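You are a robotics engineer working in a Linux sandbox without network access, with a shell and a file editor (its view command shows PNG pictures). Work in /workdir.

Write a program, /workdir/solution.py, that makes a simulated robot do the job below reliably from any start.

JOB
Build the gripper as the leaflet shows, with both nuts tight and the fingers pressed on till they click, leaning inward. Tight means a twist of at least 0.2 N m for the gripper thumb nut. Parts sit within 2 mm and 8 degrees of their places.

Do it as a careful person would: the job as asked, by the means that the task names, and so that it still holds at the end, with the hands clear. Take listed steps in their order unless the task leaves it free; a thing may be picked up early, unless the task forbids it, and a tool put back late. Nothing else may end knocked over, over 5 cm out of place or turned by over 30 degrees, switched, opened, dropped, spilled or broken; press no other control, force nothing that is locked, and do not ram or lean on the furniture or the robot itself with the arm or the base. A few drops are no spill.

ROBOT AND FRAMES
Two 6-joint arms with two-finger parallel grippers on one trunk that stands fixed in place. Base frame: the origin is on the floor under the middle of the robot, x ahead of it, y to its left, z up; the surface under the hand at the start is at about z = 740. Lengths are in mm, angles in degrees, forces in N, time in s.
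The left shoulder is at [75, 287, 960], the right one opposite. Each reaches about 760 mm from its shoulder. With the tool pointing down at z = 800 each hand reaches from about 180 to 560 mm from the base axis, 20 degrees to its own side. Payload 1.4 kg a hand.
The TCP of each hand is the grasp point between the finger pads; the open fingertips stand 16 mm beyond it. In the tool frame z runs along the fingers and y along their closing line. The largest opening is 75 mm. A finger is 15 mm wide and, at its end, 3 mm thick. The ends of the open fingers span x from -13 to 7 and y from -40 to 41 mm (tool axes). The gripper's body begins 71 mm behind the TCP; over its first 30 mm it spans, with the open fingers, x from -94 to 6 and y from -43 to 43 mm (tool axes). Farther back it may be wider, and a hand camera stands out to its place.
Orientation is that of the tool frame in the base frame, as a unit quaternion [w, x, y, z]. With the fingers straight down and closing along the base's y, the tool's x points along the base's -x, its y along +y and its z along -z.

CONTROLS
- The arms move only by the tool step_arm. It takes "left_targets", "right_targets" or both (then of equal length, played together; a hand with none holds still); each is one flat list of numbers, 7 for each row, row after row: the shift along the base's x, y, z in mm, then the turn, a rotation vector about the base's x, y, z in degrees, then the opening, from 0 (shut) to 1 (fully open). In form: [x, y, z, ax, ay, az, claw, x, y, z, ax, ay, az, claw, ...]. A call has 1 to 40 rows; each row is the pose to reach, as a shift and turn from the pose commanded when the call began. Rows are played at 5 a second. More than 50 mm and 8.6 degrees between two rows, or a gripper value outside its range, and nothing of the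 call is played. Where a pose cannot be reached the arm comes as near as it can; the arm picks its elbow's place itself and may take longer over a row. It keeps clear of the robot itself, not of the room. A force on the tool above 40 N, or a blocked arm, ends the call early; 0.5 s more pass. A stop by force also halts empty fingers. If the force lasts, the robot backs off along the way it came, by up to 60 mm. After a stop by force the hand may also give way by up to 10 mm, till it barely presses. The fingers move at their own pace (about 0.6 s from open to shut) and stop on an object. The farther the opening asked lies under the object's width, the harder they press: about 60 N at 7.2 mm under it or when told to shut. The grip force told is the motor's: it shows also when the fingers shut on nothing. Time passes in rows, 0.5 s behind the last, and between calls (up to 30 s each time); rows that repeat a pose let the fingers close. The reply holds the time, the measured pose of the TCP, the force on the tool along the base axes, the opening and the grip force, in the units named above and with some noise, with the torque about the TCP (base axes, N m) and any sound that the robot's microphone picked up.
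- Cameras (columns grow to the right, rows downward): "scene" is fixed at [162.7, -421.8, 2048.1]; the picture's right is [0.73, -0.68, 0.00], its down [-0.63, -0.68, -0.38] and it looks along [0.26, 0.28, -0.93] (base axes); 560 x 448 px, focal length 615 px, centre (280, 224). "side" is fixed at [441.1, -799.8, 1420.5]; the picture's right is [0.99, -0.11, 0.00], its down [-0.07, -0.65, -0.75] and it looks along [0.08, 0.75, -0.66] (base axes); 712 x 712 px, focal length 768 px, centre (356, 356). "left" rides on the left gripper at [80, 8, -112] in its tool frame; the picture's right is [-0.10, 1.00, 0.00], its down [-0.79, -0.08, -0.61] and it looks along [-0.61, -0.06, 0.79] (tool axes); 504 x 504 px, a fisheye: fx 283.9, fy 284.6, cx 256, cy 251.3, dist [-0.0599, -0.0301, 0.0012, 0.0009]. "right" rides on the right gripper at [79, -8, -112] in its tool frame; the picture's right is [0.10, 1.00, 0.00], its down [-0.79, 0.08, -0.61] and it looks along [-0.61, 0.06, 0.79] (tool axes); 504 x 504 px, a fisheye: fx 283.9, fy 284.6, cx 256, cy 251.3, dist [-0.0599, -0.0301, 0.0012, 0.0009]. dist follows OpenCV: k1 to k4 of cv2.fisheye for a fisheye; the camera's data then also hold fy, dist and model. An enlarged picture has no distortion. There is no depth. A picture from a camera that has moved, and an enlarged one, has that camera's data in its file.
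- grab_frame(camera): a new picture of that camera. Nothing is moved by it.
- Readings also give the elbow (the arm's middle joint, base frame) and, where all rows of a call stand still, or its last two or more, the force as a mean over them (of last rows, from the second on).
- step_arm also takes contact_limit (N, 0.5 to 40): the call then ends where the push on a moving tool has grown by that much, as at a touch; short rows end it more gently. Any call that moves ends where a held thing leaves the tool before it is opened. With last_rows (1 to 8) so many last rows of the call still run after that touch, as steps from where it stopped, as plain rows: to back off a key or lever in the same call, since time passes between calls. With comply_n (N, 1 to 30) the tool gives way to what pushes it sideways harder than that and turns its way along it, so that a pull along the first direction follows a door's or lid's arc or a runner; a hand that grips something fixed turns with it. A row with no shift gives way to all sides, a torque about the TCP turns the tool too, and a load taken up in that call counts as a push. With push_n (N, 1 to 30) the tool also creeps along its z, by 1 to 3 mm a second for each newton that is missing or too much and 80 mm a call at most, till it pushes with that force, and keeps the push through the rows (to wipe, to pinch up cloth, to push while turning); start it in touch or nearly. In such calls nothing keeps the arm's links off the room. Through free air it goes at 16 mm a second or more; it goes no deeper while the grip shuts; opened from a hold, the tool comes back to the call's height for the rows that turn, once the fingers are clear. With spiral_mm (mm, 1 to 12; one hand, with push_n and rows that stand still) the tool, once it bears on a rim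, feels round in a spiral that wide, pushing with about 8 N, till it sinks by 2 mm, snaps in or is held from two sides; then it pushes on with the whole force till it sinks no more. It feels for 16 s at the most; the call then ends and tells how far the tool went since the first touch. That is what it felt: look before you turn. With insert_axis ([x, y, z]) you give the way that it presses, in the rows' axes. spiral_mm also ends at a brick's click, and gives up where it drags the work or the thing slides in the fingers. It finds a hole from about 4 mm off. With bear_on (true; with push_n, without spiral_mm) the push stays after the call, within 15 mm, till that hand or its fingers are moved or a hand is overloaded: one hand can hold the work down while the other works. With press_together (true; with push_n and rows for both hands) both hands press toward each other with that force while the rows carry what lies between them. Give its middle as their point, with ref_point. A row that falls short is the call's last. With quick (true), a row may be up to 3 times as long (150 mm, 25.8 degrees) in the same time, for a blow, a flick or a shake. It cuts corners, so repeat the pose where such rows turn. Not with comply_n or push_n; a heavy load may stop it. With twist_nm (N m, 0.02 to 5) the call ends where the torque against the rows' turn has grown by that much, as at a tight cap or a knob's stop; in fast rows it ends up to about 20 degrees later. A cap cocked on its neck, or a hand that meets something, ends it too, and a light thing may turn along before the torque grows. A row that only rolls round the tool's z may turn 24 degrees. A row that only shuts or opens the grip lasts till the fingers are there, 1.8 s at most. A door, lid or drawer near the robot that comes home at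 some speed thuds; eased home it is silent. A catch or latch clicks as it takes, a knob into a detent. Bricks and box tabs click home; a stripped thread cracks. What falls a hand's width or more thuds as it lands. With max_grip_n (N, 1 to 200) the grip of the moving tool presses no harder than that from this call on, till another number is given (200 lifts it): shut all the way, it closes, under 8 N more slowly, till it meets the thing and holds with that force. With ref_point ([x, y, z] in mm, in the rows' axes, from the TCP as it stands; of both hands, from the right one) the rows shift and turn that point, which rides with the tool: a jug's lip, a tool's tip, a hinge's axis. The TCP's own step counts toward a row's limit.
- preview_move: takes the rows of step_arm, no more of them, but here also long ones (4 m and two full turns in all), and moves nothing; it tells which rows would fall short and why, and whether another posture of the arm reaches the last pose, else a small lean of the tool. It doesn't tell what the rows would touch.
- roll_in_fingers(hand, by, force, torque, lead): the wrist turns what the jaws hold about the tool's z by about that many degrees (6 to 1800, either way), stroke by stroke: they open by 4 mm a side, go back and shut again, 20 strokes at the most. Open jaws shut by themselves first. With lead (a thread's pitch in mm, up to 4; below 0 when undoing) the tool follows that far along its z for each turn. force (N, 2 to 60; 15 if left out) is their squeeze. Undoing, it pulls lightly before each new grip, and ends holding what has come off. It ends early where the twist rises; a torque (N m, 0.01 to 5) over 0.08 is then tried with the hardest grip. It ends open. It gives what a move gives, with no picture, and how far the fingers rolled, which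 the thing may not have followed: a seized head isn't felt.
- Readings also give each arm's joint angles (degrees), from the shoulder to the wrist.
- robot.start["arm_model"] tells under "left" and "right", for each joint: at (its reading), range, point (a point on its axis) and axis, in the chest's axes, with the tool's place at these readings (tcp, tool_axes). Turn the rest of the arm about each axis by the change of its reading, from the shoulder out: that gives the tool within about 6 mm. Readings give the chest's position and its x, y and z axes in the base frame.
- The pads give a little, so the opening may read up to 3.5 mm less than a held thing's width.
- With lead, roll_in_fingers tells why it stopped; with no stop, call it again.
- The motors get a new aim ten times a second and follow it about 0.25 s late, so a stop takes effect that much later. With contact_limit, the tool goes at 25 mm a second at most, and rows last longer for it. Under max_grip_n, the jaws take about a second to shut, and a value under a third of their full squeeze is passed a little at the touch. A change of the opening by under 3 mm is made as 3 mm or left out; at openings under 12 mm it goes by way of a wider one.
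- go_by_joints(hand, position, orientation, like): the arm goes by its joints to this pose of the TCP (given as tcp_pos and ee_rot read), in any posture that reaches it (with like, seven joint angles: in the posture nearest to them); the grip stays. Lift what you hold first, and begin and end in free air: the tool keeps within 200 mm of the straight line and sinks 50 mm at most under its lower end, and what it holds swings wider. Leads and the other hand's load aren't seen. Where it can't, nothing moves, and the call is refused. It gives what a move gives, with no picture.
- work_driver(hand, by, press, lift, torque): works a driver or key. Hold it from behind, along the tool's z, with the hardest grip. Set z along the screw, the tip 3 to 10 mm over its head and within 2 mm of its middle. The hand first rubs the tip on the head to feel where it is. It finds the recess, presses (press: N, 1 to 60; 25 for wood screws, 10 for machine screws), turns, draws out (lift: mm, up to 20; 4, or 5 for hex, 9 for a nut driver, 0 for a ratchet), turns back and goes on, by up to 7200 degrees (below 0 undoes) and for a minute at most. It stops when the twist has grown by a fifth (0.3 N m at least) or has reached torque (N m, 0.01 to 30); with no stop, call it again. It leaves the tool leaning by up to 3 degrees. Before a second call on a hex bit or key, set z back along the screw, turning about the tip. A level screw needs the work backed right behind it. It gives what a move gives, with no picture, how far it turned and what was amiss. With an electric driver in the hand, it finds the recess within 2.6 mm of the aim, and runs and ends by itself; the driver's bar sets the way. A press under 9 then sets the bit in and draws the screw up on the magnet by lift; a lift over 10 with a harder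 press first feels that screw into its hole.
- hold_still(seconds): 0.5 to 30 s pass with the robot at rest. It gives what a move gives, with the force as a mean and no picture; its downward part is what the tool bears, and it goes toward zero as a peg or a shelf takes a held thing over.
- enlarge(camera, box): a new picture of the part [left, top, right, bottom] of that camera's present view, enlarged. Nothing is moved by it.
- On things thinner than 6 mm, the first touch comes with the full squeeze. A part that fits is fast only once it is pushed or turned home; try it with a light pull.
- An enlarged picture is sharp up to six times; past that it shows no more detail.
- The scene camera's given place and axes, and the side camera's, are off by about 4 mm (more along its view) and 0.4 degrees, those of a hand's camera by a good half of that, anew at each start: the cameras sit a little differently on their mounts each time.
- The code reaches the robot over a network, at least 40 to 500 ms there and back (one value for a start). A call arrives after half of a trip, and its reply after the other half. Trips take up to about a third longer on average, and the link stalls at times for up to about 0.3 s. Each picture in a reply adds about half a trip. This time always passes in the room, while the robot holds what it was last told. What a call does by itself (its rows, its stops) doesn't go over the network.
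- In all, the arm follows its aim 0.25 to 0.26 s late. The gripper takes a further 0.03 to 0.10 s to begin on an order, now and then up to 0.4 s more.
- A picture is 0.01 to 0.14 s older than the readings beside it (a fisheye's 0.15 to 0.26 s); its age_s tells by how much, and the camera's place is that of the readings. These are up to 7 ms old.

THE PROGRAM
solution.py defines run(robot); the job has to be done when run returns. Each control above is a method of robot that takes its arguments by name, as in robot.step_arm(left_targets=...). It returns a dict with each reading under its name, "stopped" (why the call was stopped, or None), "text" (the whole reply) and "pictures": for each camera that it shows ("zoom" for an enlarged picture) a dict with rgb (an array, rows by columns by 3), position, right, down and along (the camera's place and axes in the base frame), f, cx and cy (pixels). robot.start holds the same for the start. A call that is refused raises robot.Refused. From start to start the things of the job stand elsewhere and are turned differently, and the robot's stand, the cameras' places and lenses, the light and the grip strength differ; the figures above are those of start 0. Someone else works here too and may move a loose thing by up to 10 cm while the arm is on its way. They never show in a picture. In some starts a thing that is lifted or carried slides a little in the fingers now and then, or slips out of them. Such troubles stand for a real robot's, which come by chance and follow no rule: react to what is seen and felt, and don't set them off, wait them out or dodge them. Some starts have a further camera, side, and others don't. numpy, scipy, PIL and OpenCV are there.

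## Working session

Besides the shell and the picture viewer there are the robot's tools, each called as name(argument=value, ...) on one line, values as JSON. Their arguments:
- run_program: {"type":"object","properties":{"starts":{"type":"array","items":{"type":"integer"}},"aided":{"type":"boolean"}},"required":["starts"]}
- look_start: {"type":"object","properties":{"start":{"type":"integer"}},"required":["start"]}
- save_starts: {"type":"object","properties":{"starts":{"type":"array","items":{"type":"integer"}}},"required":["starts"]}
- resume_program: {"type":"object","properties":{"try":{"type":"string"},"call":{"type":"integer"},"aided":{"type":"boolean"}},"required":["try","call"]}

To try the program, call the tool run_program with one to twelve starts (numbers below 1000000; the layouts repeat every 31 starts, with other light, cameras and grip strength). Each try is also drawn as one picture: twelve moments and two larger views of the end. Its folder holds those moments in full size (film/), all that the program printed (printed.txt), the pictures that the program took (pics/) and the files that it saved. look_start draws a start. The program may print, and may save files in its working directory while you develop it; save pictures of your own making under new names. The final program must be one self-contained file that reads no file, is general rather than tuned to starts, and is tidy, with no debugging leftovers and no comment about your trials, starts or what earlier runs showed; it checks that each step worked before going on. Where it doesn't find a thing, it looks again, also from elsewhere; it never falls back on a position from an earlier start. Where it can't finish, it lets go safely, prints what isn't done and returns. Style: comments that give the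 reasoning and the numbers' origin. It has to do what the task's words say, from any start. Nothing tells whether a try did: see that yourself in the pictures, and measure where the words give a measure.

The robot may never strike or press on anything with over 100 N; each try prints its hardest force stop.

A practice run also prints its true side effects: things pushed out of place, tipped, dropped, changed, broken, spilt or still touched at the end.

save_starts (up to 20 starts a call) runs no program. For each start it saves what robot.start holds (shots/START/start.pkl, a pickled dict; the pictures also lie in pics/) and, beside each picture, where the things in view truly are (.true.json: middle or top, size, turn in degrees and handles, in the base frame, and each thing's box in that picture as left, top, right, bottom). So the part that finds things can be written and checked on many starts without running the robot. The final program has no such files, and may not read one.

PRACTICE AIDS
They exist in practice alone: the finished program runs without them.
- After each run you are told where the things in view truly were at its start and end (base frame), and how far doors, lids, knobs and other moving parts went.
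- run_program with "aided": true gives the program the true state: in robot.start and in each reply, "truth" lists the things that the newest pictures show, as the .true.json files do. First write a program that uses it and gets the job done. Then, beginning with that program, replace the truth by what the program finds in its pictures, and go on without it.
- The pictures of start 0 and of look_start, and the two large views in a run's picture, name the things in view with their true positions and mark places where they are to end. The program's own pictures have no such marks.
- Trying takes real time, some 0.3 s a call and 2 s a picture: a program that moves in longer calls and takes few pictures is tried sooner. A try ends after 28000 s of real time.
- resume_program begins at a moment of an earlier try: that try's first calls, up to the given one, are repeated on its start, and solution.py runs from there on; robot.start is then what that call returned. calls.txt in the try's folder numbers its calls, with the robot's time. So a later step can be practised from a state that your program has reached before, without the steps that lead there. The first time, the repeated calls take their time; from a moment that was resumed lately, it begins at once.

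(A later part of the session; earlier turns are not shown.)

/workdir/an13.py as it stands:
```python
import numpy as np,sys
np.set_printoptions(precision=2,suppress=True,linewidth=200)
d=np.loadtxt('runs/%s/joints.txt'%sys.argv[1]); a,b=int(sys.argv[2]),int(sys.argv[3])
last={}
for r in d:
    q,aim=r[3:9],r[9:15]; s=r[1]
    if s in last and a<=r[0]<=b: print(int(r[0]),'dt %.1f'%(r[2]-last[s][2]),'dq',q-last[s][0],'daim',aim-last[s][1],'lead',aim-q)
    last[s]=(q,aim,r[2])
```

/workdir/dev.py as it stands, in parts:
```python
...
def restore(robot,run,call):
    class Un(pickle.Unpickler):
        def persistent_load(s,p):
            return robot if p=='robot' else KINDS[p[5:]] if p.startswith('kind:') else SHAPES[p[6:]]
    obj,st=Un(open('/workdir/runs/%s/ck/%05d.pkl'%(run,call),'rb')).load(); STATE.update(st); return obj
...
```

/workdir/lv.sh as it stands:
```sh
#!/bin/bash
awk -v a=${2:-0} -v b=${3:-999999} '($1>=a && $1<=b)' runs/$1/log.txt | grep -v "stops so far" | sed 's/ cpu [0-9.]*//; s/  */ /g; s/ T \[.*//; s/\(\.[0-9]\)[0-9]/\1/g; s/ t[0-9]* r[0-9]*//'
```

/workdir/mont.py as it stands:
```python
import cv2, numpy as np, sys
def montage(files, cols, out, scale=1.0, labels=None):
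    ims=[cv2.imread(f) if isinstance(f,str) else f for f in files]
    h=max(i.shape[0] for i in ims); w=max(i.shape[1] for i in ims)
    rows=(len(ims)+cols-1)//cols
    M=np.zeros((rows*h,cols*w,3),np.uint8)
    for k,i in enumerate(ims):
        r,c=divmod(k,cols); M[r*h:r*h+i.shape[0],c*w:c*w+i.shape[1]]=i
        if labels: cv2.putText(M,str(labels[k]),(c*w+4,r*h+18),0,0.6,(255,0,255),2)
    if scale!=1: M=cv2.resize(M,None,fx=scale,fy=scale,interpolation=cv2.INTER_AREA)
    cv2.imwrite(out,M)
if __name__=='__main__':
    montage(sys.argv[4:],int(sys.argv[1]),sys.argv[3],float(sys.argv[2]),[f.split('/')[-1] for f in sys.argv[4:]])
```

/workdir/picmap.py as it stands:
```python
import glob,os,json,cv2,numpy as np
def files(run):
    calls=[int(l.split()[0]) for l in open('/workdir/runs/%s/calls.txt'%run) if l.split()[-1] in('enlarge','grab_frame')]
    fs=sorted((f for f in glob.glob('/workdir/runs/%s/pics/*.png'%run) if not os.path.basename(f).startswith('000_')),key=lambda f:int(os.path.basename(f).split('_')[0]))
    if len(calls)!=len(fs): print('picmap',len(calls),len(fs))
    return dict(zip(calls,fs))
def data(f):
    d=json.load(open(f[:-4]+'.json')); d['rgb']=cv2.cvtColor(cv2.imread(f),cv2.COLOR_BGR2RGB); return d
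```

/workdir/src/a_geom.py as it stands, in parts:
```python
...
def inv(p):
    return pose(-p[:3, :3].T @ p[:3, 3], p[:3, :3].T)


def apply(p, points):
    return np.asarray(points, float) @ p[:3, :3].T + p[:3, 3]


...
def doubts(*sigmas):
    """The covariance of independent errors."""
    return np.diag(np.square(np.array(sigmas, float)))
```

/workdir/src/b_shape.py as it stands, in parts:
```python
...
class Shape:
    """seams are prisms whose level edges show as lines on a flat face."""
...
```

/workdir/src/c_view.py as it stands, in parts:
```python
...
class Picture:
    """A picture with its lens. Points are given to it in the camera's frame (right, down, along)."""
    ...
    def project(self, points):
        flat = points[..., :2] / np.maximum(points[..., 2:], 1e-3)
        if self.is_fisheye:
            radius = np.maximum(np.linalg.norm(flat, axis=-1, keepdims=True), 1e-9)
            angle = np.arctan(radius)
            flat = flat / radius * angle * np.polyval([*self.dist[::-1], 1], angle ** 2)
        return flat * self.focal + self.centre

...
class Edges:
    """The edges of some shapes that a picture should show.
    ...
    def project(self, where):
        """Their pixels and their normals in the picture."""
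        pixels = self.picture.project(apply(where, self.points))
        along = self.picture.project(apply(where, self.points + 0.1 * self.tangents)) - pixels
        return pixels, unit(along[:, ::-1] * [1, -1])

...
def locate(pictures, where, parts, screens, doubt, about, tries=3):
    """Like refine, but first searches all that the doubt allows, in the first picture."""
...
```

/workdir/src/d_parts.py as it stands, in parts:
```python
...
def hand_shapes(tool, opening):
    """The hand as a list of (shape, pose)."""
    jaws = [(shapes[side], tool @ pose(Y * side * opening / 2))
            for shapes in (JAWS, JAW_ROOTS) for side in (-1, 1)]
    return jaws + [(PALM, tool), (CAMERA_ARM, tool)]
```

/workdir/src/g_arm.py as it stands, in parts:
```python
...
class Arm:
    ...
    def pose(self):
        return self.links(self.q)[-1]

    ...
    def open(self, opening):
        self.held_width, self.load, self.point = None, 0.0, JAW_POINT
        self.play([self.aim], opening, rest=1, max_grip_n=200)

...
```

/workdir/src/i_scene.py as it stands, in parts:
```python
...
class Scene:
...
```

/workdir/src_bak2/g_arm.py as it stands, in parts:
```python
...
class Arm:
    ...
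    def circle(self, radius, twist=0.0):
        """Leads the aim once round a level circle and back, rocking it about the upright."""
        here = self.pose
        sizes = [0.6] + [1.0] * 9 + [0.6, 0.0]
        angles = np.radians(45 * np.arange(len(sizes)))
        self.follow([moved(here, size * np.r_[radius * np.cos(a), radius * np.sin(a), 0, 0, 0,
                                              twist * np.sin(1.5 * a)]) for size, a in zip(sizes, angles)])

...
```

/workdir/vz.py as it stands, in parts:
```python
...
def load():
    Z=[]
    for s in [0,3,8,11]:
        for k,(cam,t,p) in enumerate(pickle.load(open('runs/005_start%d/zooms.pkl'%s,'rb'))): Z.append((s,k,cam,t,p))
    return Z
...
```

```bash
cd /workdir; python an13.py 028_start996 257 275 | cut -c1-160; ./lv.sh 028_start996 185 208 | cut -c1-150
```

```text
257 dt 1.0 dq [-0.12  1.    0.31 -0.52 -0.06  0.29] daim [-0.19  0.79  0.35 -0.52  0.02  0.13] lead [-0.24  0.94 -0.11 -0.11 -0.13  0.29]
258 dt 0.7 dq [-0.14  1.11 -0.04 -0.73  0.05 -0.08] daim [-0.08  0.96  0.   -0.78 -0.    0.02] lead [-0.18  0.79 -0.08 -0.16 -0.18  0.39]
259 dt 0.8 dq [-0.02  0.93  0.12 -0.71  0.   -0.01] daim [ 0.01  0.74  0.   -0.67 -0.    0.06] lead [-0.16  0.6  -0.2  -0.12 -0.18  0.46]
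260 dt 0.8 dq [ 0.03  0.33 -0.31 -0.06 -0.01  0.01] daim [ 0.02  0.14  0.   -0.31 -0.02  0.06] lead [-0.17  0.41  0.11 -0.37 -0.19  0.51]
262 dt 0.9 dq [ 0.    0.34 -0.11 -0.73  0.02  0.1 ] daim [ 0.02  0.76  0.   -0.48 -0.01  0.02] lead [-0.15  0.83  0.21 -0.12 -0.22  0.42]
263 dt 0.8 dq [-0.01  1.05 -0.13  0.13 -0.08 -0.06] daim [ 0.11  0.59  0.   -0.06  0.    0.03] lead [-0.03  0.37  0.34 -0.31 -0.14  0.52]
264 dt 0.8 dq [ 0.02 -0.02  0.02 -0.05 -0.01  0.01] daim [ 0.02  0.18  0.   -0.15 -0.03  0.02] lead [-0.04  0.57  0.32 -0.4  -0.16  0.53]
265 dt 0.8 dq [ 0.01  0.02 -0.02 -0.03  0.02  0.01] daim [ 0.02  0.18  0.   -0.16 -0.03  0.02] lead [-0.03  0.74  0.34 -0.53 -0.21  0.54]
266 dt 0.7 dq [ 0.03 -0.01  0.    0.01 -0.01  0.01] daim [ 0.02  0.18  0.   -0.15 -0.03  0.02] lead [-0.04  0.93  0.34 -0.69 -0.23  0.55]
267 dt 0.8 dq [-0.02  0.03  0.01 -0.04  0.   -0.01] daim [ 0.02  0.18  0.   -0.15 -0.03  0.02] lead [ 0.    1.08  0.33 -0.79 -0.26  0.59]
268 dt 0.8 dq [ 0.14  0.02  0.01 -0.01 -0.02  0.06] daim [ 0.02  0.18  0.   -0.16 -0.03  0.02] lead [-0.11  1.25  0.32 -0.95 -0.28  0.56]
269 dt 0.8 dq [-0.03 -0.01  0.    0.01  0.01  0.05] daim [ 0.03  0.18  0.   -0.18 -0.03  0.03] lead [-0.05  1.44  0.32 -1.13 -0.33  0.54]
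270 dt 0.7 dq [-0.01  0.02 -0.   -0.02  0.   -0.  ] daim [ 0.03  0.18  0.   -0.18 -0.03  0.03] lead [-0.01  1.6   0.32 -1.29 -0.36  0.58]
271 dt 0.8 dq [ 0.05  0.03 -0.01 -0.02 -0.01  0.02] daim [ 0.03  0.18  0.   -0.18 -0.03  0.03] lead [-0.04  1.76  0.33 -1.45 -0.39  0.58]
272 dt 0.8 dq [ 0.08  0.01 -0.01 -0.01 -0.    0.03] daim [ 0.03  0.18  0.   -0.17 -0.03  0.03] lead [-0.08  1.92  0.33 -1.61 -0.42  0.58]
273 dt 0.8 dq [-0.14  0.05 -0.09  0.06 -0.08 -0.03] daim [ 0.01  0.18  0.   -0.17 -0.03  0.01] lead [ 0.07  2.06  0.42 -1.84 -0.38  0.62]
274 dt 0.8 dq [ 0.02  0.02 -0.29  0.48 -0.03  0.04] daim [-0.   -1.13 -0.87  2.01  0.   -0.01] lead [ 0.04  0.91 -0.16 -0.31 -0.34  0.58]
275 dt 2.2 dq [-0.1   0.02 -0.12  0.58  0.2  -0.1 ] daim [0. 0. 0. 0. 0. 0.] lead [ 0.14  0.89 -0.05 -0.89 -0.54  0.67]
185 m43 spacer +0 q 0.6 n 81 d [-0.5 -0.1 -0.2 0.0 0.0 0.0] sd [0.3 0.1 0.5] sw -0.4%
186 l at [482.9 323.8 774.0] moved [1.0 -0.0 -3.3 -0.0 -0.2 0.0] aim+ [-0.9 -0.3 -6.8] lead [-2.9 -1.0 -7.0] w 32.5 F [1.2 0.4 1.2]
187 l at [480.7 323.5 767.5] moved [-2.1 -0.3 -6.5 0.0 0.6 0.5] aim+ [-1.6 -0.2 -4.8] lead [-2.3 -0.7 -5.3] w 32.5 F [0.1 -0.6 1.3]
188 l at [481.8 323.6 766.7] moved [1.1 0.0 -0.7 0.0 -0.2 -0.0] aim+ [-0.1 -0.0 -1.5] lead [-3.6 -0.8 -6.1] w 32.5 F [0.3 0.4 2.0]
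189 l at [481.5 323.5 765.9] moved [-0.3 -0.0 -0.8 -0.0 0.1 0.0] aim+ [-0.8 -0.1 -1.4] lead [-4.0 -1.0 -6.8] w 32.3 F [1.6 -0.3 2.3]
190 l at [481.8 323.6 765.6] moved [0.2 0.0 -0.2 0.0 -0.0 0.0] aim+ [-0.6 -0.0 -1.4] lead [-4.7 -0.7 -8.0] w 32.5 F [-0.2 0.1 3.0]
191 l at [483.4 323.5 765.5] moved [1.5 -0.1 -0.2 -0.0 -0.2 -0.0] aim+ [-0.8 -0.1 -1.4] lead [-5.2 -1.2 -9.4] w 32.5 F [-6.4 0.1 2.6]
192 l at [483.5 323.5 765.8] moved [0.0 0.0 0.3 0.0 0.0 0.0] aim+ [-3.5 -0.1 -1.1] lead [-8.9 0.1 -10.8] w 32.3 F [2.9 1.4 1.8]
193 l at [482.7 323.3 765.5] moved [-0.8 -0.2 -0.3 -0.0 0.2 0.0] aim+ [-1.8 -0.0 -1.4] lead [-9.8 -1.3 -11.9] w 32.3 F [-6.3 -0.5 4.4]
194 l at [483.0 323.5 765.5] moved [0.3 0.2 0.0 0.0 0.0 0.0] aim+ [-1.3 0.0 -1.4] lead [-11.5 -0.9 -13.4] w 32.5 F [-2.5 0.3 3.2]
195 l at [482.7 323.5 765.5] moved [-0.2 -0.0 0.0 -0.0 0.0 0.0] aim+ [-1.5 -0.0 -1.4] lead [-13.4 -1.3 -14.7] w 32.5 F [1.0 -0.1 4.7]
196 l at [482.7 323.4 765.2] moved [-0.0 -0.0 -0.3 -0.0 0.0 0.0] aim+ [-1.3 -0.0 -1.4] lead [-14.4 -1.5 -15.8] w 32.3 F [-1.3 0.2 5.3]
197 l at [482.6 323.6 764.9] moved [-0.0 0.1 -0.2 0.0 0.0 0.0] aim+ [-1.3 -0.0 -1.4] lead [-15.3 -0.8 -17.1] w 32.5 F [-4.1 -0.3 5.7]
198 l at [482.5 323.5 764.8] moved [-0.0 -0.0 -0.1 -0.0 0.0 0.0] aim+ [-1.2 -0.0 -1.4] lead [-16.5 -1.0 -18.4] w 32.3 F [-2.8 -0.2 7.2]
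199 l at [482.2 323.5 764.8] moved [-0.2 -0.0 0.0 0.0 0.0 -0.0] aim+ [-1.2 -0.0 -1.4] lead [-18.1 -1.3 -19.8] w 32.5 F [2.3 0.1 6.2]
200 l at [482.6 323.4 764.8] moved [0.3 -0.1 -0.0 -0.0 -0.0 -0.0] aim+ [-1.0 -0.0 -1.4] lead [-18.9 -1.6 -21.2] w 32.3 F [-2.4 -0.1 7.2]
201 l at [481.8 323.3 765.2] moved [-0.8 -0.0 0.3 -0.0 0.2 0.0] aim+ [0.8 0.1 12.9] lead [-17.5 -1.5 -9.3] w 32.5 F [-0.6 -0.5 1.8]
202 l at [473.8 322.9 767.0] moved [-7.9 -0.4 1.8 -0.1 1.9 0.0] aim+ [6.6 0.5 7.1] lead [-3.1 0.1 -4.2] w 32.5 F [-6.5 -1.2 0.7]
203 l at [473.2 323.0 766.7] moved [-0.6 0.0 -0.3 0.0 0.1 0.0] aim+ [0.0 0.0 0.0] lead [-2.6 0.3 -4.1] w 15.0 F [-1.3 -0.2 0.9]
204 l at [471.2 322.9 767.3] moved [-1.9 -0.0 0.6 -0.0 0.5 0.0] aim+ [-0.2 -0.0 6.5] lead [-0.9 0.2 1.5] w 15.0 F [-1.0 -0.1 -0.7]
205 l at [467.4 322.6 768.4] moved [-3.8 -0.3 1.1 -0.0 0.9 0.0] aim+ [1.0 -0.0 9.3] lead [3.5 0.9 9.1] w 15.0 F [7.6 0.7 -3.3]
206 l at [474.7 322.9 786.8] moved [7.3 0.3 18.3 0.1 -2.3 -0.0] aim+ [2.7 0.1 16.3] lead [-1.3 -0.3 6.4] w 15.0 F [7.7 -0.1 -1.9]
207 l at [466.0 322.3 793.3] moved [-8.7 -0.6 6.4 -0.2 2.2 0.0] aim+ [-1.6 -0.1 9.7] lead [5.8 -0.1 9.8] w 15.0 F [-2.3 -0.3 -2.9]
208 m44 spacer +0 held q 0.6 n 69 d [-0.4 0.2 -0.5 0.1 -0.7 0.1] sd [0.4 0.1 0.8] sw 0.0%
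208 CHECKPOINT 208 held spacer
```

```bash
cd /workdir; cat > an22.py <<'EOF'
import sys
from dev import *
sc=restore(None,sys.argv[1],int(sys.argv[2]))
for t in sc.kit+sc.trays: print(t.name,t.is_lost,t.pose[:3,3],t.pose[:3,2],'sw',sc.belief.mean[t.swell])
for a in sc.arms:
    print(a.hand,a.pose[:3,3],a.pose[:3,:3].T,'cam',sc.belief.mean[a.camera.span],np.sqrt(np.diag(sc.belief.cov)[a.camera.span]))
EOF
python an22.py 028_start996 274; python an22.py 028_start996 398 | grep -A3 -E "frame|left";  python an22.py 025_start993 732 | grep -A3 -E "left"
```

```text
body False [318.15   1.9  739.71] [ 0. -0.  1.] sw [-0.]
servo False [318.1   -7.63 755.64] [ 0.   -0.01  1.  ] sw [-0.01]
spacer True [548.64 322.97 744.  ] [-0. -0.  1.] sw [-0.]
spacer False [318.69  68.04 779.69] [ 0. -0.  1.] sw [0.01]
frame False [620.3  241.01 744.  ] [-0. -0.  1.] sw [-0.]
pinion False [537.77 277.85 744.  ] [0. 0. 1.] sw [-0.]
slider False [472.16 154.53 744.  ] [-0. -0.  1.] sw [-0.]
slider False [473.95 242.88 744.  ] [-0. -0.  1.] sw [-0.]
cover False [ 622.09 -245.02  752.  ] [0. 0. 1.] sw [-0.]
nut False [ 537.76 -284.39  744.  ] [-0.  0.  1.] sw [-0.]
nut False [ 476.67 -320.79  744.  ] [-0.  0.  1.] sw [-0.01]
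finger False [ 545.78 -209.69  754.  ] [-0.84  0.55 -0.  ] sw [0.]
finger False [ 476.18 -180.18  744.  ] [-0.  0.  1.] sw [-0.]
tip False [ 438.98 -187.31  744.  ] [ 0. -0.  1.] sw [0.01]
tip False [ 531.84 -138.97  744.  ] [ 0. -0.  1.] sw [-0.]
tray False [552.97 243.31 740.  ] [ 0. -0.  1.] sw [0.]
tray False [ 550.71 -245.62  740.  ] [0. 0. 1.] sw [0.]
left [549.47 321.93 766.43] [[-0.15 -0.99  0.  ]
 [-0.99  0.15  0.01]
 [-0.01 -0.   -1.  ]] cam [-0.31  1.87 -1.89  0.06 -0.03  0.46] [0.34 0.35 0.35 0.14 0.13 0.11]
right [ 229.18 -455.46  985.17] [[-0.74  0.67  0.01]
 [ 0.67  0.74  0.01]
 [-0.    0.01 -1.  ]] cam [ 0.04 -0.7  -4.95 -0.45 -0.07 -0.33] [0.36 0.36 0.35 0.14 0.13 0.11]
frame True [620.47 241.12 743.99] [-0. -0.  1.] sw [-0.]
pinion False [537.77 277.85 744.  ] [0. 0. 1.] sw [-0.]
slider False [472.34 154.53 744.  ] [-0. -0.  1.] sw [-0.]
slider False [473.98 242.87 744.  ] [-0. -0.  1.] sw [-0.]
--
left [593.58 241.02 770.78] [[-0.01 -1.   -0.  ]
 [-0.99  0.01 -0.12]
 [ 0.12  0.   -0.99]] cam [-0.32  1.86 -1.92  0.06 -0.05  0.47] [0.33 0.35 0.35 0.14 0.13 0.11]
right [ 229.68 -456.15  985.4 ] [[-0.74  0.67  0.01]
left [319.13 -26.09 864.2 ] [[-0.01  1.    0.  ]
 [ 1.    0.01 -0.01]
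 [-0.01  0.   -1.  ]] cam [ 2.08 -2.93  3.28 -0.29 -0.22  0.24] [0.28 0.33 0.33 0.13 0.11 0.1 ]
right [ 216.   -481.54  987.77] [[-0.67  0.74 -0.  ]
```

```bash
cd /workdir; cat > an23.py <<'EOF'
import sys,picmap
from dev import *
from mont import montage
run,ck=sys.argv[1],int(sys.argv[2]); hand=int(sys.argv[3])
sc=restore(None,run,ck); m=picmap.files(run); arm=sc.arms[hand]; ims=[]
where=inv(arm.camera.pose)@arm.pose
for a in sys.argv[4:]:
    c,w=a.split(':'); pic=Picture(picmap.data(m[int(c)])); jaws=hand_shapes(np.eye(4),float(w))[:2]
    screens=[(Shape([box(-94, 10, -62, 62, -250, -48)], pitch=60), where)]
    f=locate([pic],where,jaws,screens,doubts(2,2,4,.3,.3,.3),np.zeros(3))
    print(c,'q %.2f n %d'%(f.quality,f.count),gap(np.eye(4),inv(where)@f.where))
    im=cv2.cvtColor(pic.rgb,cv2.COLOR_RGB2BGR).copy(); e=Edges(pic,where,jaws,screens); px,_=e.project(where)
    for p in px: cv2.circle(im,tuple(int(v*4) for v in p),5,(0,255,0),-1,cv2.LINE_AA,2)
    ims.append(cv2.resize(im,(700,700)))
montage(ims,3,'pics/m.png',0.8)
EOF
python - <<'EOF'
import picmap
m=picmap.files('028_start996'); print([(k,v.split('/')[-1]) for k,v in m.items() if 36<k<50])
EOF
python an23.py 028_start996 274 0 38:75 256:32.1 261:32.1; grep -m3 "width" runs/028_start996/calls.txt | cut -c1-300; grep -E " (l|r) at" runs/028_start996/log.txt | head -5 | cut -c1-200
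```

```text
[(37, '041_zoom.png'), (38, '042_zoom.png'), (40, '045_left.png'), (42, '047_left.png'), (43, '048_zoom.png'), (46, '052_right.png'), (48, '055_right.png')]
38 q 0.47 n 165 [-0.52 -0.11  2.34 -0.24  0.42 -0.15]
256 q 0.56 n 154 [-1.06  0.25  4.37 -0.3   0.81  0.23]
261 q 0.50 n 135 [-1.23  0.12  5.06 -0.6   1.28 -0.31]
2 t3 r2      l at [241.02 443.83 985.82] moved [4.32 -46.47 14.32 -0.74 0.34 37.87] aim+ [4.23 -48.30 18.50] lead [-0.09 -1.83 4.18] w 75.0 F [-0.10 1.30 -1.70] T [0.04 -0.02 -0.06]
3 t7 r4      r at [229.34 -461.38 988.76] moved [-53.76 -31.48 17.56 0.16 -0.49 -42.51] aim+ [-55.96 -28.10 18.80] lead [-2.20 3.38 1.24] w 75.0 F [2.40 -1.50 1.70] T [-0.04 0.00 0.02]
39 t33 r52      l at [395.24 192.52 962.11] moved [153.08 -251.38 -24.68 2.87 -9.68 -37.94] aim+ [159.07 -250.38 -30.00] lead [4.76 -0.90 -2.11] w 75.0 F [-3.20 2.30 -0.60] T [-0.04 0.03 -0.06]
41 t37 r55      l at [464.18 190.04 892.50] moved [72.37 -3.34 -75.52 0.20 -0.51 18.15] aim+ [72.43 -0.27 -76.18] lead [5.80 1.73 -2.49] w 75.0 F [-5.80 1.20 -0.90] T [-0.02 0.04 -0.05]
44 t42 r60      l at [244.66 444.77 989.30] moved [-218.19 258.27 97.45 -4.10 8.07 19.38] aim+ [-229.33 254.98 100.44] lead [-3.71 -2.73 0.66] w 75.0 F [3.30 0.50 2.00] T [0.09 -0.02 0.05]
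```

View /workdir/pics/m.png

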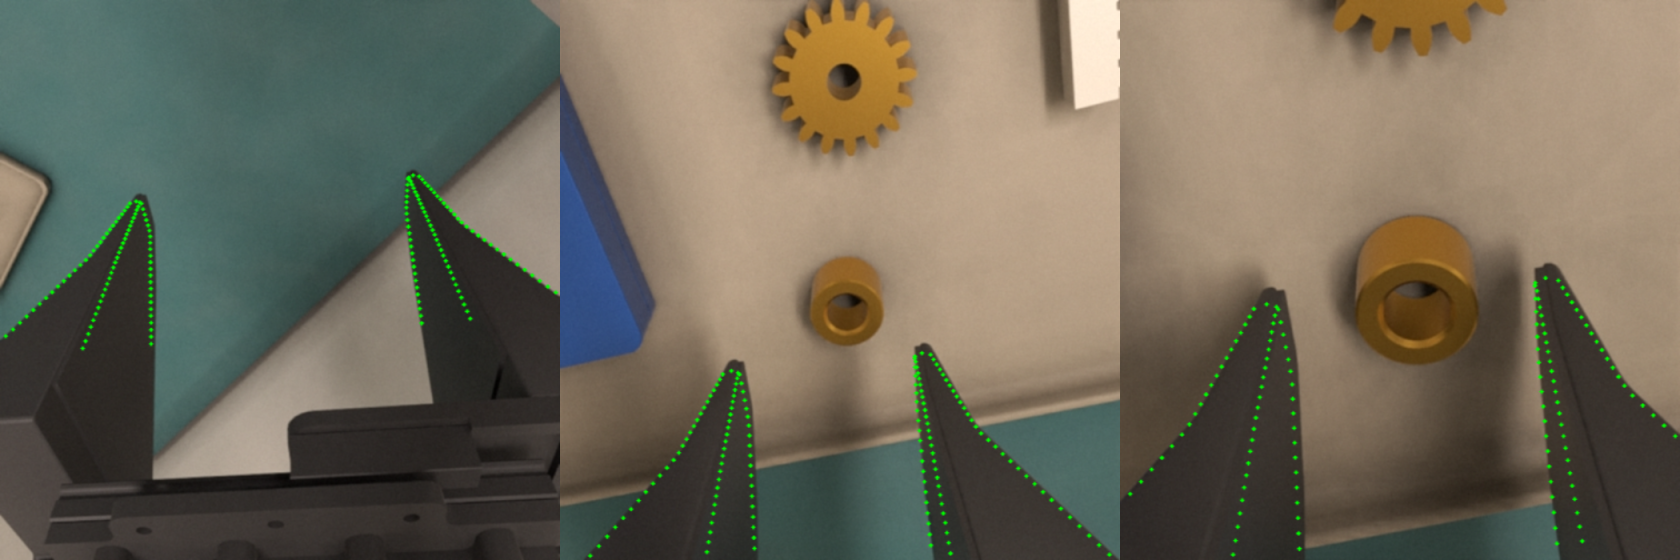

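```bash
cd /workdir; cat src/c_view.py
```

```text
from b_shape import *
# ---------------------------------------------------------------------------------------------
# Pictures, and the fit of shapes to the edges in them
# ---------------------------------------------------------------------------------------------
class Picture:
    """A picture with its lens. Points are given to it in the camera's frame (right, down, along)."""

    def __init__(self, data):
        self.rgb = np.asarray(data["rgb"])
        self.size = np.array(self.rgb.shape[1::-1])
        axes = np.c_[data["right"], data["down"], data["along"]]
        self.told = pose(data["position"], Rotation.from_matrix(axes).as_matrix())
        self.focal = np.array([data["f"], data.get("fy", data["f"])], float)
        # The given centre counts from the picture's corner, pixel numbers from a pixel's middle.
        self.centre = np.array([data["cx"], data["cy"]], float) - 0.5
        self.dist = data.get("dist")
        self.is_fisheye = data.get("model") == "fisheye"
        self._tones, self._maps = None, {}

    def project(self, points):
        flat = points[..., :2] / np.maximum(points[..., 2:], 1e-3)
        if self.is_fisheye:
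            radius = np.maximum(np.linalg.norm(flat, axis=-1, keepdims=True), 1e-9)
            angle = np.arctan(radius)
            flat = flat / radius * angle * np.polyval([*self.dist[::-1], 1], angle ** 2)
        return flat * self.focal + self.centre

    def shows(self, pixels, margin=3):
        inside = np.all((pixels >= margin) & (pixels <= self.size - 1 - margin), -1)
        if self.is_fisheye:      # its picture is round
            inside &= np.linalg.norm((pixels - self.centre) / self.focal, axis=-1) < 0.9
        return inside

    def rays(self, pixels):
        """For a picture without distortion."""
        flat = (np.asarray(pixels, float) - self.centre) / self.focal
        return np.concatenate([flat, np.ones_like(flat[..., :1])], -1)

    @property
    def tones(self):
        """Brightness and two colour differences. The offset of 25 keeps the grain of dark parts
        down where a slope is taken as a share of the brightness."""
        if self._tones is None:
            r, g, b = cv2.split(self.rgb.astype(np.float32))
            tones = cv2.merge([(r + g + b) / 3 + 25, 0.8 * (r - g), 0.8 * (b - g)])
            self._tones = cv2.GaussianBlur(tones, (0, 0), 0.7)
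        return self._tones

    def edge_maps(self, shrink):
        """For eight directions, how sure an edge across it is (0 to 1), in the shrunk picture."""
        if shrink not in self._maps:
            small = cv2.resize(self.tones, None, fx=1 / shrink, fy=1 / shrink,
                               interpolation=cv2.INTER_AREA)
            gx, gy = (cv2.Sobel(small, cv2.CV_32F, *d, scale=1 / 8) for d in ((1, 0), (0, 1)))
            xx, xy, yy = ((a * b).sum(2) / small[..., 0] ** 2
                          for a, b in ((gx, gx), (gx, gy), (gy, gy)))
            maps = []
            for angle in np.arange(8) * np.pi / 8:
                c, s = np.float32(np.cos(angle)), np.float32(np.sin(angle))
                across = np.sqrt(np.maximum(c * c * xx + 2 * c * s * xy + s * s * yy, 0))
                along = np.sqrt(np.maximum(s * s * xx - 2 * c * s * xy + c * c * yy, 0))
                step = np.maximum(across - 1.5 * along, 0)
                sure = step ** 2 / (step ** 2 + 0.02 ** 2)
                # Less what is usual round there: a patch full of edges matches nothing in special.
                maps.append(cv2.GaussianBlur(sure, (0, 0), 0.7) - 0.7 * cv2.blur(sure, (11, 11)))
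            self._maps[shrink] = np.array(maps)
        return self._maps[shrink]

    def find_edges(self, pixels, normals, reach):
        """The peaks of the colour's slope along each normal, within reach pixels:
        their offsets and strengths (0 to 1), both of shape (points, candidates)."""
        steps = np.arange(-reach - 2, reach + 3, dtype=np.float32)
        tangents = normals[:, ::-1] * [1, -1]
        profile = 0
        for aside in (-1.5, 0, 1.5):
            at = (pixels + aside * tangents)[:, None] + steps[:, None] * normals[:, None]
            profile = profile + cv2.remap(self.tones, at.astype(np.float32), None, cv2.INTER_LINEAR,
                                          borderMode=cv2.BORDER_REPLICATE) / 3
        slope = np.linalg.norm(profile[:, 2:] - profile[:, :-2], axis=2) / 2
        before, here, after = slope[:, :-2], slope[:, 1:-1], slope[:, 2:]
        is_peak = (here > before) & (here >= after)
        offsets = steps[2:-2] + 0.5 * (before - after) / np.minimum(before - 2 * here + after, -1e-6)
        here = here / profile[:, 2:-2, 0]
        strengths = here ** 2 / (here ** 2 + 0.015 ** 2) * (0.6 + 0.4 * here / (here + 0.08))
        return np.where(is_peak, offsets, 0), strengths * is_peak


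class Edges:
    """The edges of some shapes that a picture should show.

    parts is a list of (shape, pose) in one frame, which lies at where in the camera's frame.
    screens, in the camera's frame, only hide; they are grown by margin, being less sure."""

    def __init__(self, picture, where, parts, screens=(), margin=1.0, most=500):
        eye = inv(where)[:3, 3]
        found = []
        for number, (shape, place) in enumerate(parts):
            points, keen, faces = shape.edge_points(apply(inv(place), eye))
            found.append(np.c_[apply(place, points), shape.tangents @ place[:3, :3].T,
                               apply(place, keen), np.full(len(points), number),
                               np.arange(len(points))][faces])
        found = np.vstack(found)
        ahead = apply(where, found[:, :3])
        found = found[picture.shows(picture.project(ahead)) & (ahead[:, 2] > 20)
                      & (unit(ahead)[:, 2] > 0.35)]
        found = found[np.linspace(0, len(found) - 1, min(len(found), 2 * most)).astype(int)]
        self.in_frame = len(found)
        for group, frame, grow in ((parts, np.eye(4), -0.3), (screens, where, margin)):
            for shape, place in group:
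                back = inv(place) @ frame
                found = found[~shape.hides(apply(back, eye), apply(back, found[:, 6:9]), grow)]
        # An edge seen nearly end on gives no direction.
        found = found[np.abs(np.sum(unit(found[:, :3] - eye) * found[:, 3:6], 1)) < 0.97]
        self.picture, self.points, self.tangents = picture, found[:, :3], found[:, 3:6]
        self.part, self.index = found[:, 9], found[:, 10]

    def __len__(self):
        return len(self.points)

    def project(self, where):
        """Their pixels and their normals in the picture."""
        pixels = self.picture.project(apply(where, self.points))
        along = self.picture.project(apply(where, self.points + 0.1 * self.tangents)) - pixels
        return pixels, unit(along[:, ::-1] * [1, -1])

    def rates(self, where, normals, about):
        """Pixels along the normals for each mm and degree that the shapes move in their frame."""
        pixels = self.picture.project(apply(where, self.points))
        per_mm = np.stack([np.sum((self.picture.project(apply(where, self.points + 0.01 * axis))
                                   - pixels) * normals, 1) / 0.01 for axis in (X, Y, Z)], 1)
        return np.c_[per_mm, np.radians(np.cross(self.points - about, per_mm))]

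    def match(self, where, spread):
        """For each edge, the offset in pixels to the picture's edge that is likely the same,
        when they are some spread pixels apart, and how much to trust it (0 to 1)."""
        pixels, normals = self.project(where)
        offsets, strengths = self.picture.find_edges(pixels, normals, int(np.ceil(2.5 * spread)))
        odds = strengths * np.exp(-0.5 * (offsets / spread) ** 2)
        total = odds.sum(1)
        offset = (odds * offsets).sum(1) / np.maximum(total, 1e-9)
        return offset, total / (total + 0.15), odds.max(1), normals

    def shift_scores(self, where, shrink, reach):
        """How well the edges match at each shift of up to reach pixels of the shrunk picture."""
        pixels, normals = self.project(where)
        maps = np.pad(self.picture.edge_maps(shrink), ((0, 0), (reach, reach), (reach, reach)))
        cells = np.round((pixels + 0.5) / shrink - 0.5).astype(int)
        cells = np.clip(cells, 0, np.array(maps.shape[:0:-1]) - 2 * reach - 1)
        channels = np.round(np.arctan2(normals[:, 1], normals[:, 0]) / (np.pi / 8)).astype(int) % 8
        windows = np.lib.stride_tricks.sliding_window_view(maps, (2 * reach + 1,) * 2, (1, 2))
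        return windows[channels, cells[:, 1], cells[:, 0]].mean(0)


class Fit:
    """A pose found in pictures. quality (0 to 1) is the share of its edges that were found."""

    def __init__(self, where, offset, information, quality, count):
        self.where, self.offset, self.information = where, offset, information
        self.quality, self.count = quality, count


def refine(pictures, where, parts, screens, doubt, about, offset=np.zeros(6), spreads=(4, 3, 2, 1.3)):
    """Pulls the parts onto the pictures' edges. The pictures are of one camera at one place.

    doubt is the 6 x 6 covariance of the parts' displacement from where, about that point."""
    prior = np.linalg.inv(doubt)
    information, quality = np.zeros((6, 6)), np.zeros(1)
    for number, spread in enumerate(spreads):
        if number in (0, len(spreads) - 1):
            now = where @ displaced(offset, about)
            seen = [e for e in (Edges(p, now, parts, screens) for p in pictures) if len(e) >= 6]
        for _ in range(2 if seen else 0):
            now = where @ displaced(offset, about)
            information, pull, quality = np.zeros((6, 6)), np.zeros(6), []
            for edges in seen:
                miss, trust, sure, normals = edges.match(now, spread)
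                rates = edges.rates(now, normals, about)
                # Neighbours on an edge share their errors, so many points count as some 60.
                trust = trust * min(1.0, 60 / len(edges)) / (0.4 * spread) ** 2
                information += rates.T @ (rates * trust[:, None])
                pull += rates.T @ (miss * trust)
                quality.append(sure)
            offset = offset + 1.2 * np.linalg.solve(information + prior, pull - prior @ offset)
            quality = np.concatenate(quality)
    return Fit(where @ displaced(offset, about), offset, information, float(quality.mean()),
               len(quality))


def locate(pictures, where, parts, screens, doubt, about, tries=3):
    """Like refine, but first searches all that the doubt allows, in the first picture."""
    picture = pictures[0]
    edges = Edges(picture, where, parts, screens, most=150)
    if len(edges) < 6:
        return Fit(where, np.zeros(6), np.zeros((6, 6)), 0.0, 0)
    # What each of six independent one-sigma displacements does in the picture: a shift of the
    # whole, which is searched at once, and a rest, whose largest two ways are tried step by step.
    root = np.linalg.cholesky(doubt)
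    flow = np.stack([edges.rates(where, np.tile(axis, (len(edges), 1)), about) @ root
                     for axis in np.eye(2)], 1)
    shift = flow.mean(0)
    unshift = shift.T @ np.linalg.inv(shift @ shift.T + 0.25 * np.eye(2))
    rest = (flow @ (np.eye(6) - unshift @ shift)).reshape(-1, 6) / np.sqrt(len(edges))
    _, sizes, ways = np.linalg.svd(rest, full_matrices=False)
    pixels, _ = edges.project(where)
    span = 3 * np.linalg.norm(shift, axis=1).max()
    shrink = int(np.clip(round(max(span / 30, np.ptp(pixels, axis=0).max() / 110)), 1, 5))
    reach = int(np.clip(span / shrink + 2, 3, 45))
    cells = np.stack(np.meshgrid(*[np.arange(-reach, reach + 1)] * 2), -1) * shrink
    counts = [int(min(limit, 2.6 * size / (1.3 * shrink))) for size, limit in zip(sizes, (6, 2))]
    peaks = []
    for a in np.arange(-counts[0], counts[0] + 1) * 2.6 / (counts[0] + 0.5):
        for b in np.arange(-counts[1], counts[1] + 1) * 2.6 / (counts[1] + 0.5):
            base = (np.eye(6) - unshift @ shift) @ (a * ways[0] + b * ways[1])
            sigmas = base + cells @ unshift.T
            scores = edges.shift_scores(where @ displaced(root @ base, about), shrink, reach)
            scores = (scores - 0.004 * np.sum(sigmas ** 2, -1)).astype(np.float32)
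            is_peak = scores >= cv2.dilate(scores, np.ones((5, 5)))
            for k in np.argsort(-scores[is_peak])[:2]:
                peaks.append((scores[is_peak][k], sigmas[is_peak][k]))
    peaks.sort(key=lambda peak: -peak[0])
    starts = []
    for score, sigmas in peaks:
        apart = [np.sqrt(np.mean((flow @ (sigmas - other)) ** 2)) for other in starts]
        if len(starts) < tries and score > 0.7 * peaks[0][0] and min(apart, default=99) > 2.5 * shrink:
            starts.append(sigmas)
    spreads = (2 * shrink + 2, 1.5 * shrink + 1.5, shrink + 1, 2, 1.3)
    fits = [refine(pictures, where, parts, screens, doubt, about, root @ sigmas, spreads)
            for sigmas in starts or [np.zeros(6)]]
    return max(fits, key=lambda fit: fit.quality - 0.003 * fit.offset @ np.linalg.solve(doubt, fit.offset))
```

```bash
cd /workdir; cat > solution.py <<'EOF'
import sys; sys.path.insert(0,'/workdir')
from dev import *
@guarded
def run(robot):
    sc=Scene(robot); out=[]
    for arm in sc.arms:
        for w in (75,40,12):
            if w<75: arm.open(w)
            sides=((1,),(-1,)) if w>20 else ((1,-1),)
            for ss in sides:
                pts=apply(arm.pose,[[0,s*(arm.width/2+y),z] for s in ss for y in (0,4) for z in (20,0)])
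                size=arm.lens.size
                pixels=arm.lens.project(apply(inv(arm.camera.pose),pts)); mid=(pixels.min(0)+pixels.max(0))/2
                box=np.r_[mid-42,mid+42]
                d=robot.enlarge(camera=arm.hand,box=[float(round(v)) for v in box])['pictures']['zoom']
                out.append((arm.hand,arm.width,ss,d,arm.mount))
    pickle.dump(out,open('cal.pkl','wb'))
EOF
```

```text
(no output)
```

run_program(starts=[996,1002,993,0])

```text
start 996: the program ran to its end; ended at 6 s after 14 calls; force stops 0; side effects: none; picture: runs/029_start996/film.png
truly, at the start (base frame, mm): gripper body middle [548.0, -17.0, 784.0], turned 56.0 degrees; servo motor middle [548.0, 176.0, 770.0], turned -91.0 degrees; guide frame middle [622.0, 239.0, 752.0], turned -91.0 degrees; brass pinion middle [540.0, 276.0, 749.0], turned 36.0 degrees; slotted cover middle [622.0, -245.0, 755.0], turned -90.0 degrees; brass spacer middle [551.0, 321.0, 750.0], turned -91.0 degrees; toothed slider middle [484.0, 263.0, 759.0], turned -91.0 degrees; rubber fingertip middle [533.0, -139.0, 757.0], turned 116.0 degrees; brass spacer middle [483.0, 322.0, 750.0], turned -91.0 degrees; toothed slider middle [482.0, 175.0, 759.0], turned -91.0 degrees; rubber fingertip middle [440.0, -187.0, 757.0], turned 145.0 degrees; gripper thumb nut middle [538.0, -284.0, 751.0], turned 84.0 degrees; gripper finger middle [524.0, -192.0, 754.0], turned -123.0 degrees; gripper thumb nut middle [477.0, -320.0, 751.0], turned -90.0 degrees; gripper finger middle [477.0, -177.0, 772.0], turned -90.0 degrees; gripper finger tray middle [550.0, -245.0, 746.0], turned -90.0 degrees
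truly, at the end (base frame, mm): gripper body middle [548.0, -17.0, 784.0], turned 56.0 degrees; servo motor middle [548.0, 176.0, 770.0], turned -91.0 degrees; guide frame middle [622.0, 239.0, 752.0], turned -91.0 degrees; brass pinion middle [540.0, 276.0, 749.0], turned 36.0 degrees; slotted cover middle [622.0, -245.0, 755.0], turned -90.0 degrees; brass spacer middle [551.0, 321.0, 750.0], turned -91.0 degrees; toothed slider middle [484.0, 263.0, 759.0], turned -91.0 degrees; rubber fingertip middle [533.0, -139.0, 757.0], turned 116.0 degrees; brass spacer middle [483.0, 322.0, 750.0], turned -91.0 degrees; toothed slider middle [482.0, 175.0, 759.0], turned -91.0 degrees; rubber fingertip middle [440.0, -187.0, 757.0], turned 145.0 degrees; gripper thumb nut middle [538.0, -284.0, 751.0], turned 84.0 degrees; gripper finger middle [524.0, -192.0, 754.0], turned -123.0 degrees; gripper thumb nut middle [477.0, -320.0, 751.0], turned -90.0 degrees; gripper finger middle [477.0, -177.0, 772.0], turned -90.0 degrees; gripper finger tray middle [550.0, -245.0, 746.0], turned -90.0 degrees
calls 14 real 13 cpu 1

start 1002: the program ran to its end; ended at 8 s after 14 calls; force stops 0; side effects: none; picture: runs/029_start1002/film.png
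truly, at the start (base frame, mm): gripper body middle [514.0, 0.0, 784.0], turned -44.0 degrees; servo motor middle [545.0, 180.0, 770.0], turned -90.0 degrees; guide frame middle [618.0, 245.0, 752.0], turned -90.0 degrees; brass pinion middle [532.0, 271.0, 749.0], turned 134.0 degrees; slotted cover middle [622.0, -245.0, 755.0], turned -90.0 degrees; brass spacer middle [545.0, 325.0, 750.0], turned -90.0 degrees; toothed slider middle [479.0, 266.0, 759.0], turned -90.0 degrees; rubber fingertip middle [535.0, -213.0, 757.0], turned 10.0 degrees; brass spacer middle [477.0, 325.0, 750.0], turned -90.0 degrees; toothed slider middle [489.0, 185.0, 759.0], turned 99.0 degrees; rubber fingertip middle [441.0, -147.0, 757.0], turned -75.0 degrees; gripper thumb nut middle [558.0, -302.0, 751.0], turned -133.0 degrees; gripper finger middle [545.0, -177.0, 772.0], turned -90.0 degrees; gripper thumb nut middle [498.0, -293.0, 751.0], turned 166.0 degrees; gripper finger middle [477.0, -177.0, 772.0], turned -90.0 degrees; gripper drive tray middle [550.0, 245.0, 746.0], turned -90.0 degrees
truly, at the end (base frame, mm): gripper body middle [514.0, 0.0, 784.0], turned -44.0 degrees; servo motor middle [545.0, 180.0, 770.0], turned -90.0 degrees; guide frame middle [618.0, 245.0, 752.0], turned -90.0 degrees; brass pinion middle [532.0, 271.0, 749.0], turned 134.0 degrees; slotted cover middle [622.0, -245.0, 755.0], turned -90.0 degrees; brass spacer middle [545.0, 325.0, 750.0], turned -90.0 degrees; toothed slider middle [479.0, 266.0, 759.0], turned -90.0 degrees; rubber fingertip middle [535.0, -213.0, 757.0], turned 10.0 degrees; brass spacer middle [477.0, 325.0, 750.0], turned -90.0 degrees; toothed slider middle [489.0, 185.0, 759.0], turned 99.0 degrees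; rubber fingertip middle [441.0, -147.0, 757.0], turned -75.0 degrees; gripper thumb nut middle [558.0, -302.0, 751.0], turned -133.0 degrees; gripper finger middle [545.0, -177.0, 772.0], turned -90.0 degrees; gripper thumb nut middle [498.0, -293.0, 751.0], turned 166.0 degrees; gripper finger middle [477.0, -177.0, 772.0], turned -90.0 degrees; gripper drive tray middle [550.0, 245.0, 746.0], turned -90.0 degrees
calls 14 real 15 cpu 1

start 993: the program ran to its end; ended at 8 s after 14 calls; force stops 0; side effects: none; picture: runs/029_start993/film.png
truly, at the start (base frame, mm): gripper body middle [468.0, -120.0, 784.0], turned -74.0 degrees; servo motor middle [545.0, 80.0, 770.0], turned -90.0 degrees; guide frame middle [618.0, 145.0, 752.0], turned -90.0 degrees; brass pinion middle [546.0, 130.0, 749.0], turned -90.0 degrees; slotted cover middle [622.0, -345.0, 755.0], turned -90.0 degrees; brass spacer middle [545.0, 225.0, 750.0], turned -90.0 degrees; toothed slider middle [479.0, 166.0, 759.0], turned -90.0 degrees; rubber fingertip middle [540.0, -240.0, 757.0], turned -174.0 degrees; brass spacer middle [477.0, 225.0, 750.0], turned -90.0 degrees; toothed slider middle [479.0, 78.0, 759.0], turned -90.0 degrees; rubber fingertip middle [477.0, -350.0, 757.0], turned -90.0 degrees; gripper thumb nut middle [522.0, -401.0, 751.0], turned 162.0 degrees; gripper finger middle [521.0, -312.0, 754.0], turned -90.0 degrees; gripper thumb nut middle [566.0, -410.0, 751.0], turned -100.0 degrees; gripper finger middle [454.0, -290.0, 754.0], turned 167.0 degrees; gripper drive tray middle [550.0, 145.0, 746.0], turned -90.0 degrees
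truly, at the end (base frame, mm): gripper body middle [468.0, -120.0, 784.0], turned -74.0 degrees; servo motor middle [545.0, 80.0, 770.0], turned -90.0 degrees; guide frame middle [618.0, 145.0, 752.0], turned -90.0 degrees; brass pinion middle [546.0, 130.0, 749.0], turned -90.0 degrees; slotted cover middle [622.0, -345.0, 755.0], turned -90.0 degrees; brass spacer middle [545.0, 225.0, 750.0], turned -90.0 degrees; toothed slider middle [479.0, 166.0, 759.0], turned -90.0 degrees; rubber fingertip middle [540.0, -240.0, 757.0], turned -174.0 degrees; brass spacer middle [477.0, 225.0, 750.0], turned -90.0 degrees; toothed slider middle [479.0, 78.0, 759.0], turned -90.0 degrees; rubber fingertip middle [477.0, -350.0, 757.0], turned -90.0 degrees; gripper thumb nut middle [522.0, -401.0, 751.0], turned 162.0 degrees; gripper finger middle [521.0, -312.0, 754.0], turned -90.0 degrees; gripper thumb nut middle [566.0, -410.0, 751.0], turned -100.0 degrees; gripper finger middle [454.0, -290.0, 754.0], turned 167.0 degrees; gripper drive tray middle [550.0, 145.0, 746.0], turned -90.0 degrees
calls 14 real 15 cpu 1

start 0: the program ran to its end; ended at 8 s after 14 calls; force stops 0; side effects: none; picture: runs/029_start0/film.png
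truly, at the start (base frame, mm): gripper body middle [520.0, -96.0, 784.0], turned -83.0 degrees; servo motor middle [548.0, 89.0, 770.0], turned -91.0 degrees; guide frame middle [622.0, 153.0, 752.0], turned -91.0 degrees; brass pinion middle [530.0, 170.0, 749.0], turned 75.0 degrees; slotted cover middle [622.0, -345.0, 755.0], turned -90.0 degrees; brass spacer middle [551.0, 234.0, 750.0], turned -91.0 degrees; toothed slider middle [484.0, 177.0, 759.0], turned -91.0 degrees; rubber fingertip middle [474.0, -381.0, 757.0], turned -96.0 degrees; brass spacer middle [483.0, 236.0, 750.0], turned -91.0 degrees; toothed slider middle [482.0, 89.0, 759.0], turned -91.0 degrees; rubber fingertip middle [542.0, -350.0, 757.0], turned 145.0 degrees; gripper thumb nut middle [519.0, -390.0, 751.0], turned 5.0 degrees; gripper finger middle [545.0, -277.0, 772.0], turned -90.0 degrees; gripper thumb nut middle [531.0, -434.0, 751.0], turned 12.0 degrees; gripper finger middle [480.0, -266.0, 754.0], turned 22.0 degrees; gripper drive tray middle [555.0, 154.0, 746.0], turned -91.0 degrees
truly, at the end (base frame, mm): gripper body middle [520.0, -96.0, 784.0], turned -83.0 degrees; servo motor middle [548.0, 89.0, 770.0], turned -91.0 degrees; guide frame middle [622.0, 153.0, 752.0], turned -91.0 degrees; brass pinion middle [530.0, 170.0, 749.0], turned 75.0 degrees; slotted cover middle [622.0, -345.0, 755.0], turned -90.0 degrees; brass spacer middle [551.0, 234.0, 750.0], turned -91.0 degrees; toothed slider middle [484.0, 177.0, 759.0], turned -91.0 degrees; rubber fingertip middle [474.0, -381.0, 757.0], turned -96.0 degrees; brass spacer middle [483.0, 236.0, 750.0], turned -91.0 degrees; toothed slider middle [482.0, 89.0, 759.0], turned -91.0 degrees; rubber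 fingertip middle [542.0, -350.0, 757.0], turned 145.0 degrees; gripper thumb nut middle [519.0, -390.0, 751.0], turned 5.0 degrees; gripper finger middle [545.0, -277.0, 772.0], turned -90.0 degrees; gripper thumb nut middle [531.0, -434.0, 751.0], turned 12.0 degrees; gripper finger middle [480.0, -266.0, 754.0], turned 22.0 degrees; gripper drive tray middle [555.0, 154.0, 746.0], turned -91.0 degrees
calls 14 real 17 cpu 1
```

```bash
cd /workdir; cat > an24.py <<'EOF'
import sys
from dev import *
from mont import montage
ims=[]
for s in (996,0):
    for hand,w,ss,d,mount in pickle.load(open('runs/029_start%d/cal.pkl'%s,'rb'))[:5]:
        pic=Picture(d); where=inv(mount); jaws=hand_shapes(np.eye(4),w)[:2]
        print(s,hand,w,pic.size,pic.focal)
        im=cv2.cvtColor(pic.rgb,cv2.COLOR_RGB2BGR); im=(255*(im/255.)**0.6).astype(np.uint8); e=Edges(pic,where,jaws,[]); px,_=e.project(where)
        for p in px: cv2.circle(im,tuple(int(v*4) for v in p),8,(0,255,0),-1,cv2.LINE_AA,2)
        ims.append(im)
montage(ims,5,'pics/m.png',0.7)
EOF
python an24.py; sed -n 1,190p src/b_shape.py | grep -n -A32 "^class Shape"
```

```text
996 left 75.0 [504 504] [1488.7 1488.7]
996 left 75.0 [504 504] [1510.8 1510.8]
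996 left 40.0 [504 504] [1606.4 1606.4]
996 left 40.0 [504 504] [1611.6 1611.6]
996 left 12.0 [504 504] [1656.3 1656.3]
0 left 75.0 [504 504] [1486.5 1486.5]
0 left 75.0 [504 504] [1510.8 1510.8]
0 left 40.0 [504 504] [1601.4 1601.4]
0 left 40.0 [504 504] [1609. 1609.]
0 left 12.0 [504 504] [1653.6 1653.6]
87:class Shape:
88-    """seams are prisms whose level edges show as lines on a flat face."""
89-
90-    def __init__(self, solids, holes=(), seams=(), pitch=2.0):
91-        self.solids, self.holes = list(solids), list(holes)
92-        self.corners = np.vstack([s.corners for s in self.solids])
93-        self.middle = (self.corners.min(0) + self.corners.max(0)) / 2
94-        self.half = np.ptp(self.corners, axis=0) / 2
95-        self.radius = np.linalg.norm(self.corners - self.middle, axis=1).max()
96-        rows = np.vstack([p.edges(pitch) for p in self.solids + self.holes])
97-        of_hole = np.arange(len(rows)) >= sum(len(p.edges(pitch)) for p in self.solids)
98-        # Round a true edge, matter fills clearly more or clearly less than half of a small circle.
99-        angles = np.radians(np.arange(2.5, 360, 5))
100-        across = np.cross(rows[:, 3:6], rows[:, 6:9])
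101-        probes = rows[:, None, :3] + 0.2 * (np.cos(angles)[:, None] * rows[:, None, 6:9]
102-                                            + np.sin(angles)[:, None] * across[:, None])
103-        filled = self.contains(probes).mean(1)
104-        is_outline = rows[:, 13] != 0
105-        keep = np.where(is_outline, ~of_hole, (np.abs(filled - 0.5) > 0.04) & (filled % 1 > 0))
106-        sharp = ~is_outline & (of_hole | (filled > 0.5))
107-        rows[sharp, 12] = 0
108-        rows = np.c_[rows, sharp][keep]
109-        for seam in seams:
110-            lines = seam.edges(pitch)
111-            lines = lines[np.abs(lines[:, 9:12] @ seam.frame[:3, 2]) > 0.9]
112-            rows = np.vstack([rows, np.c_[lines, np.ones(len(lines))]])
113-        self.points, self.tangents, self.n1, self.n2 = np.split(rows[:, :12], 4, 1)
114-        self.radii, self.side, self.sharp = rows[:, 12], rows[:, 13], rows[:, 14] > 0
115-        self.skin = self.points[self.side == 0]
116-        # A hole's walls are those of its faces that have matter behind them.
117-        self.walls = []
118-        for hole in self.holes:
119-            middle = hole.corners.mean(0)
```

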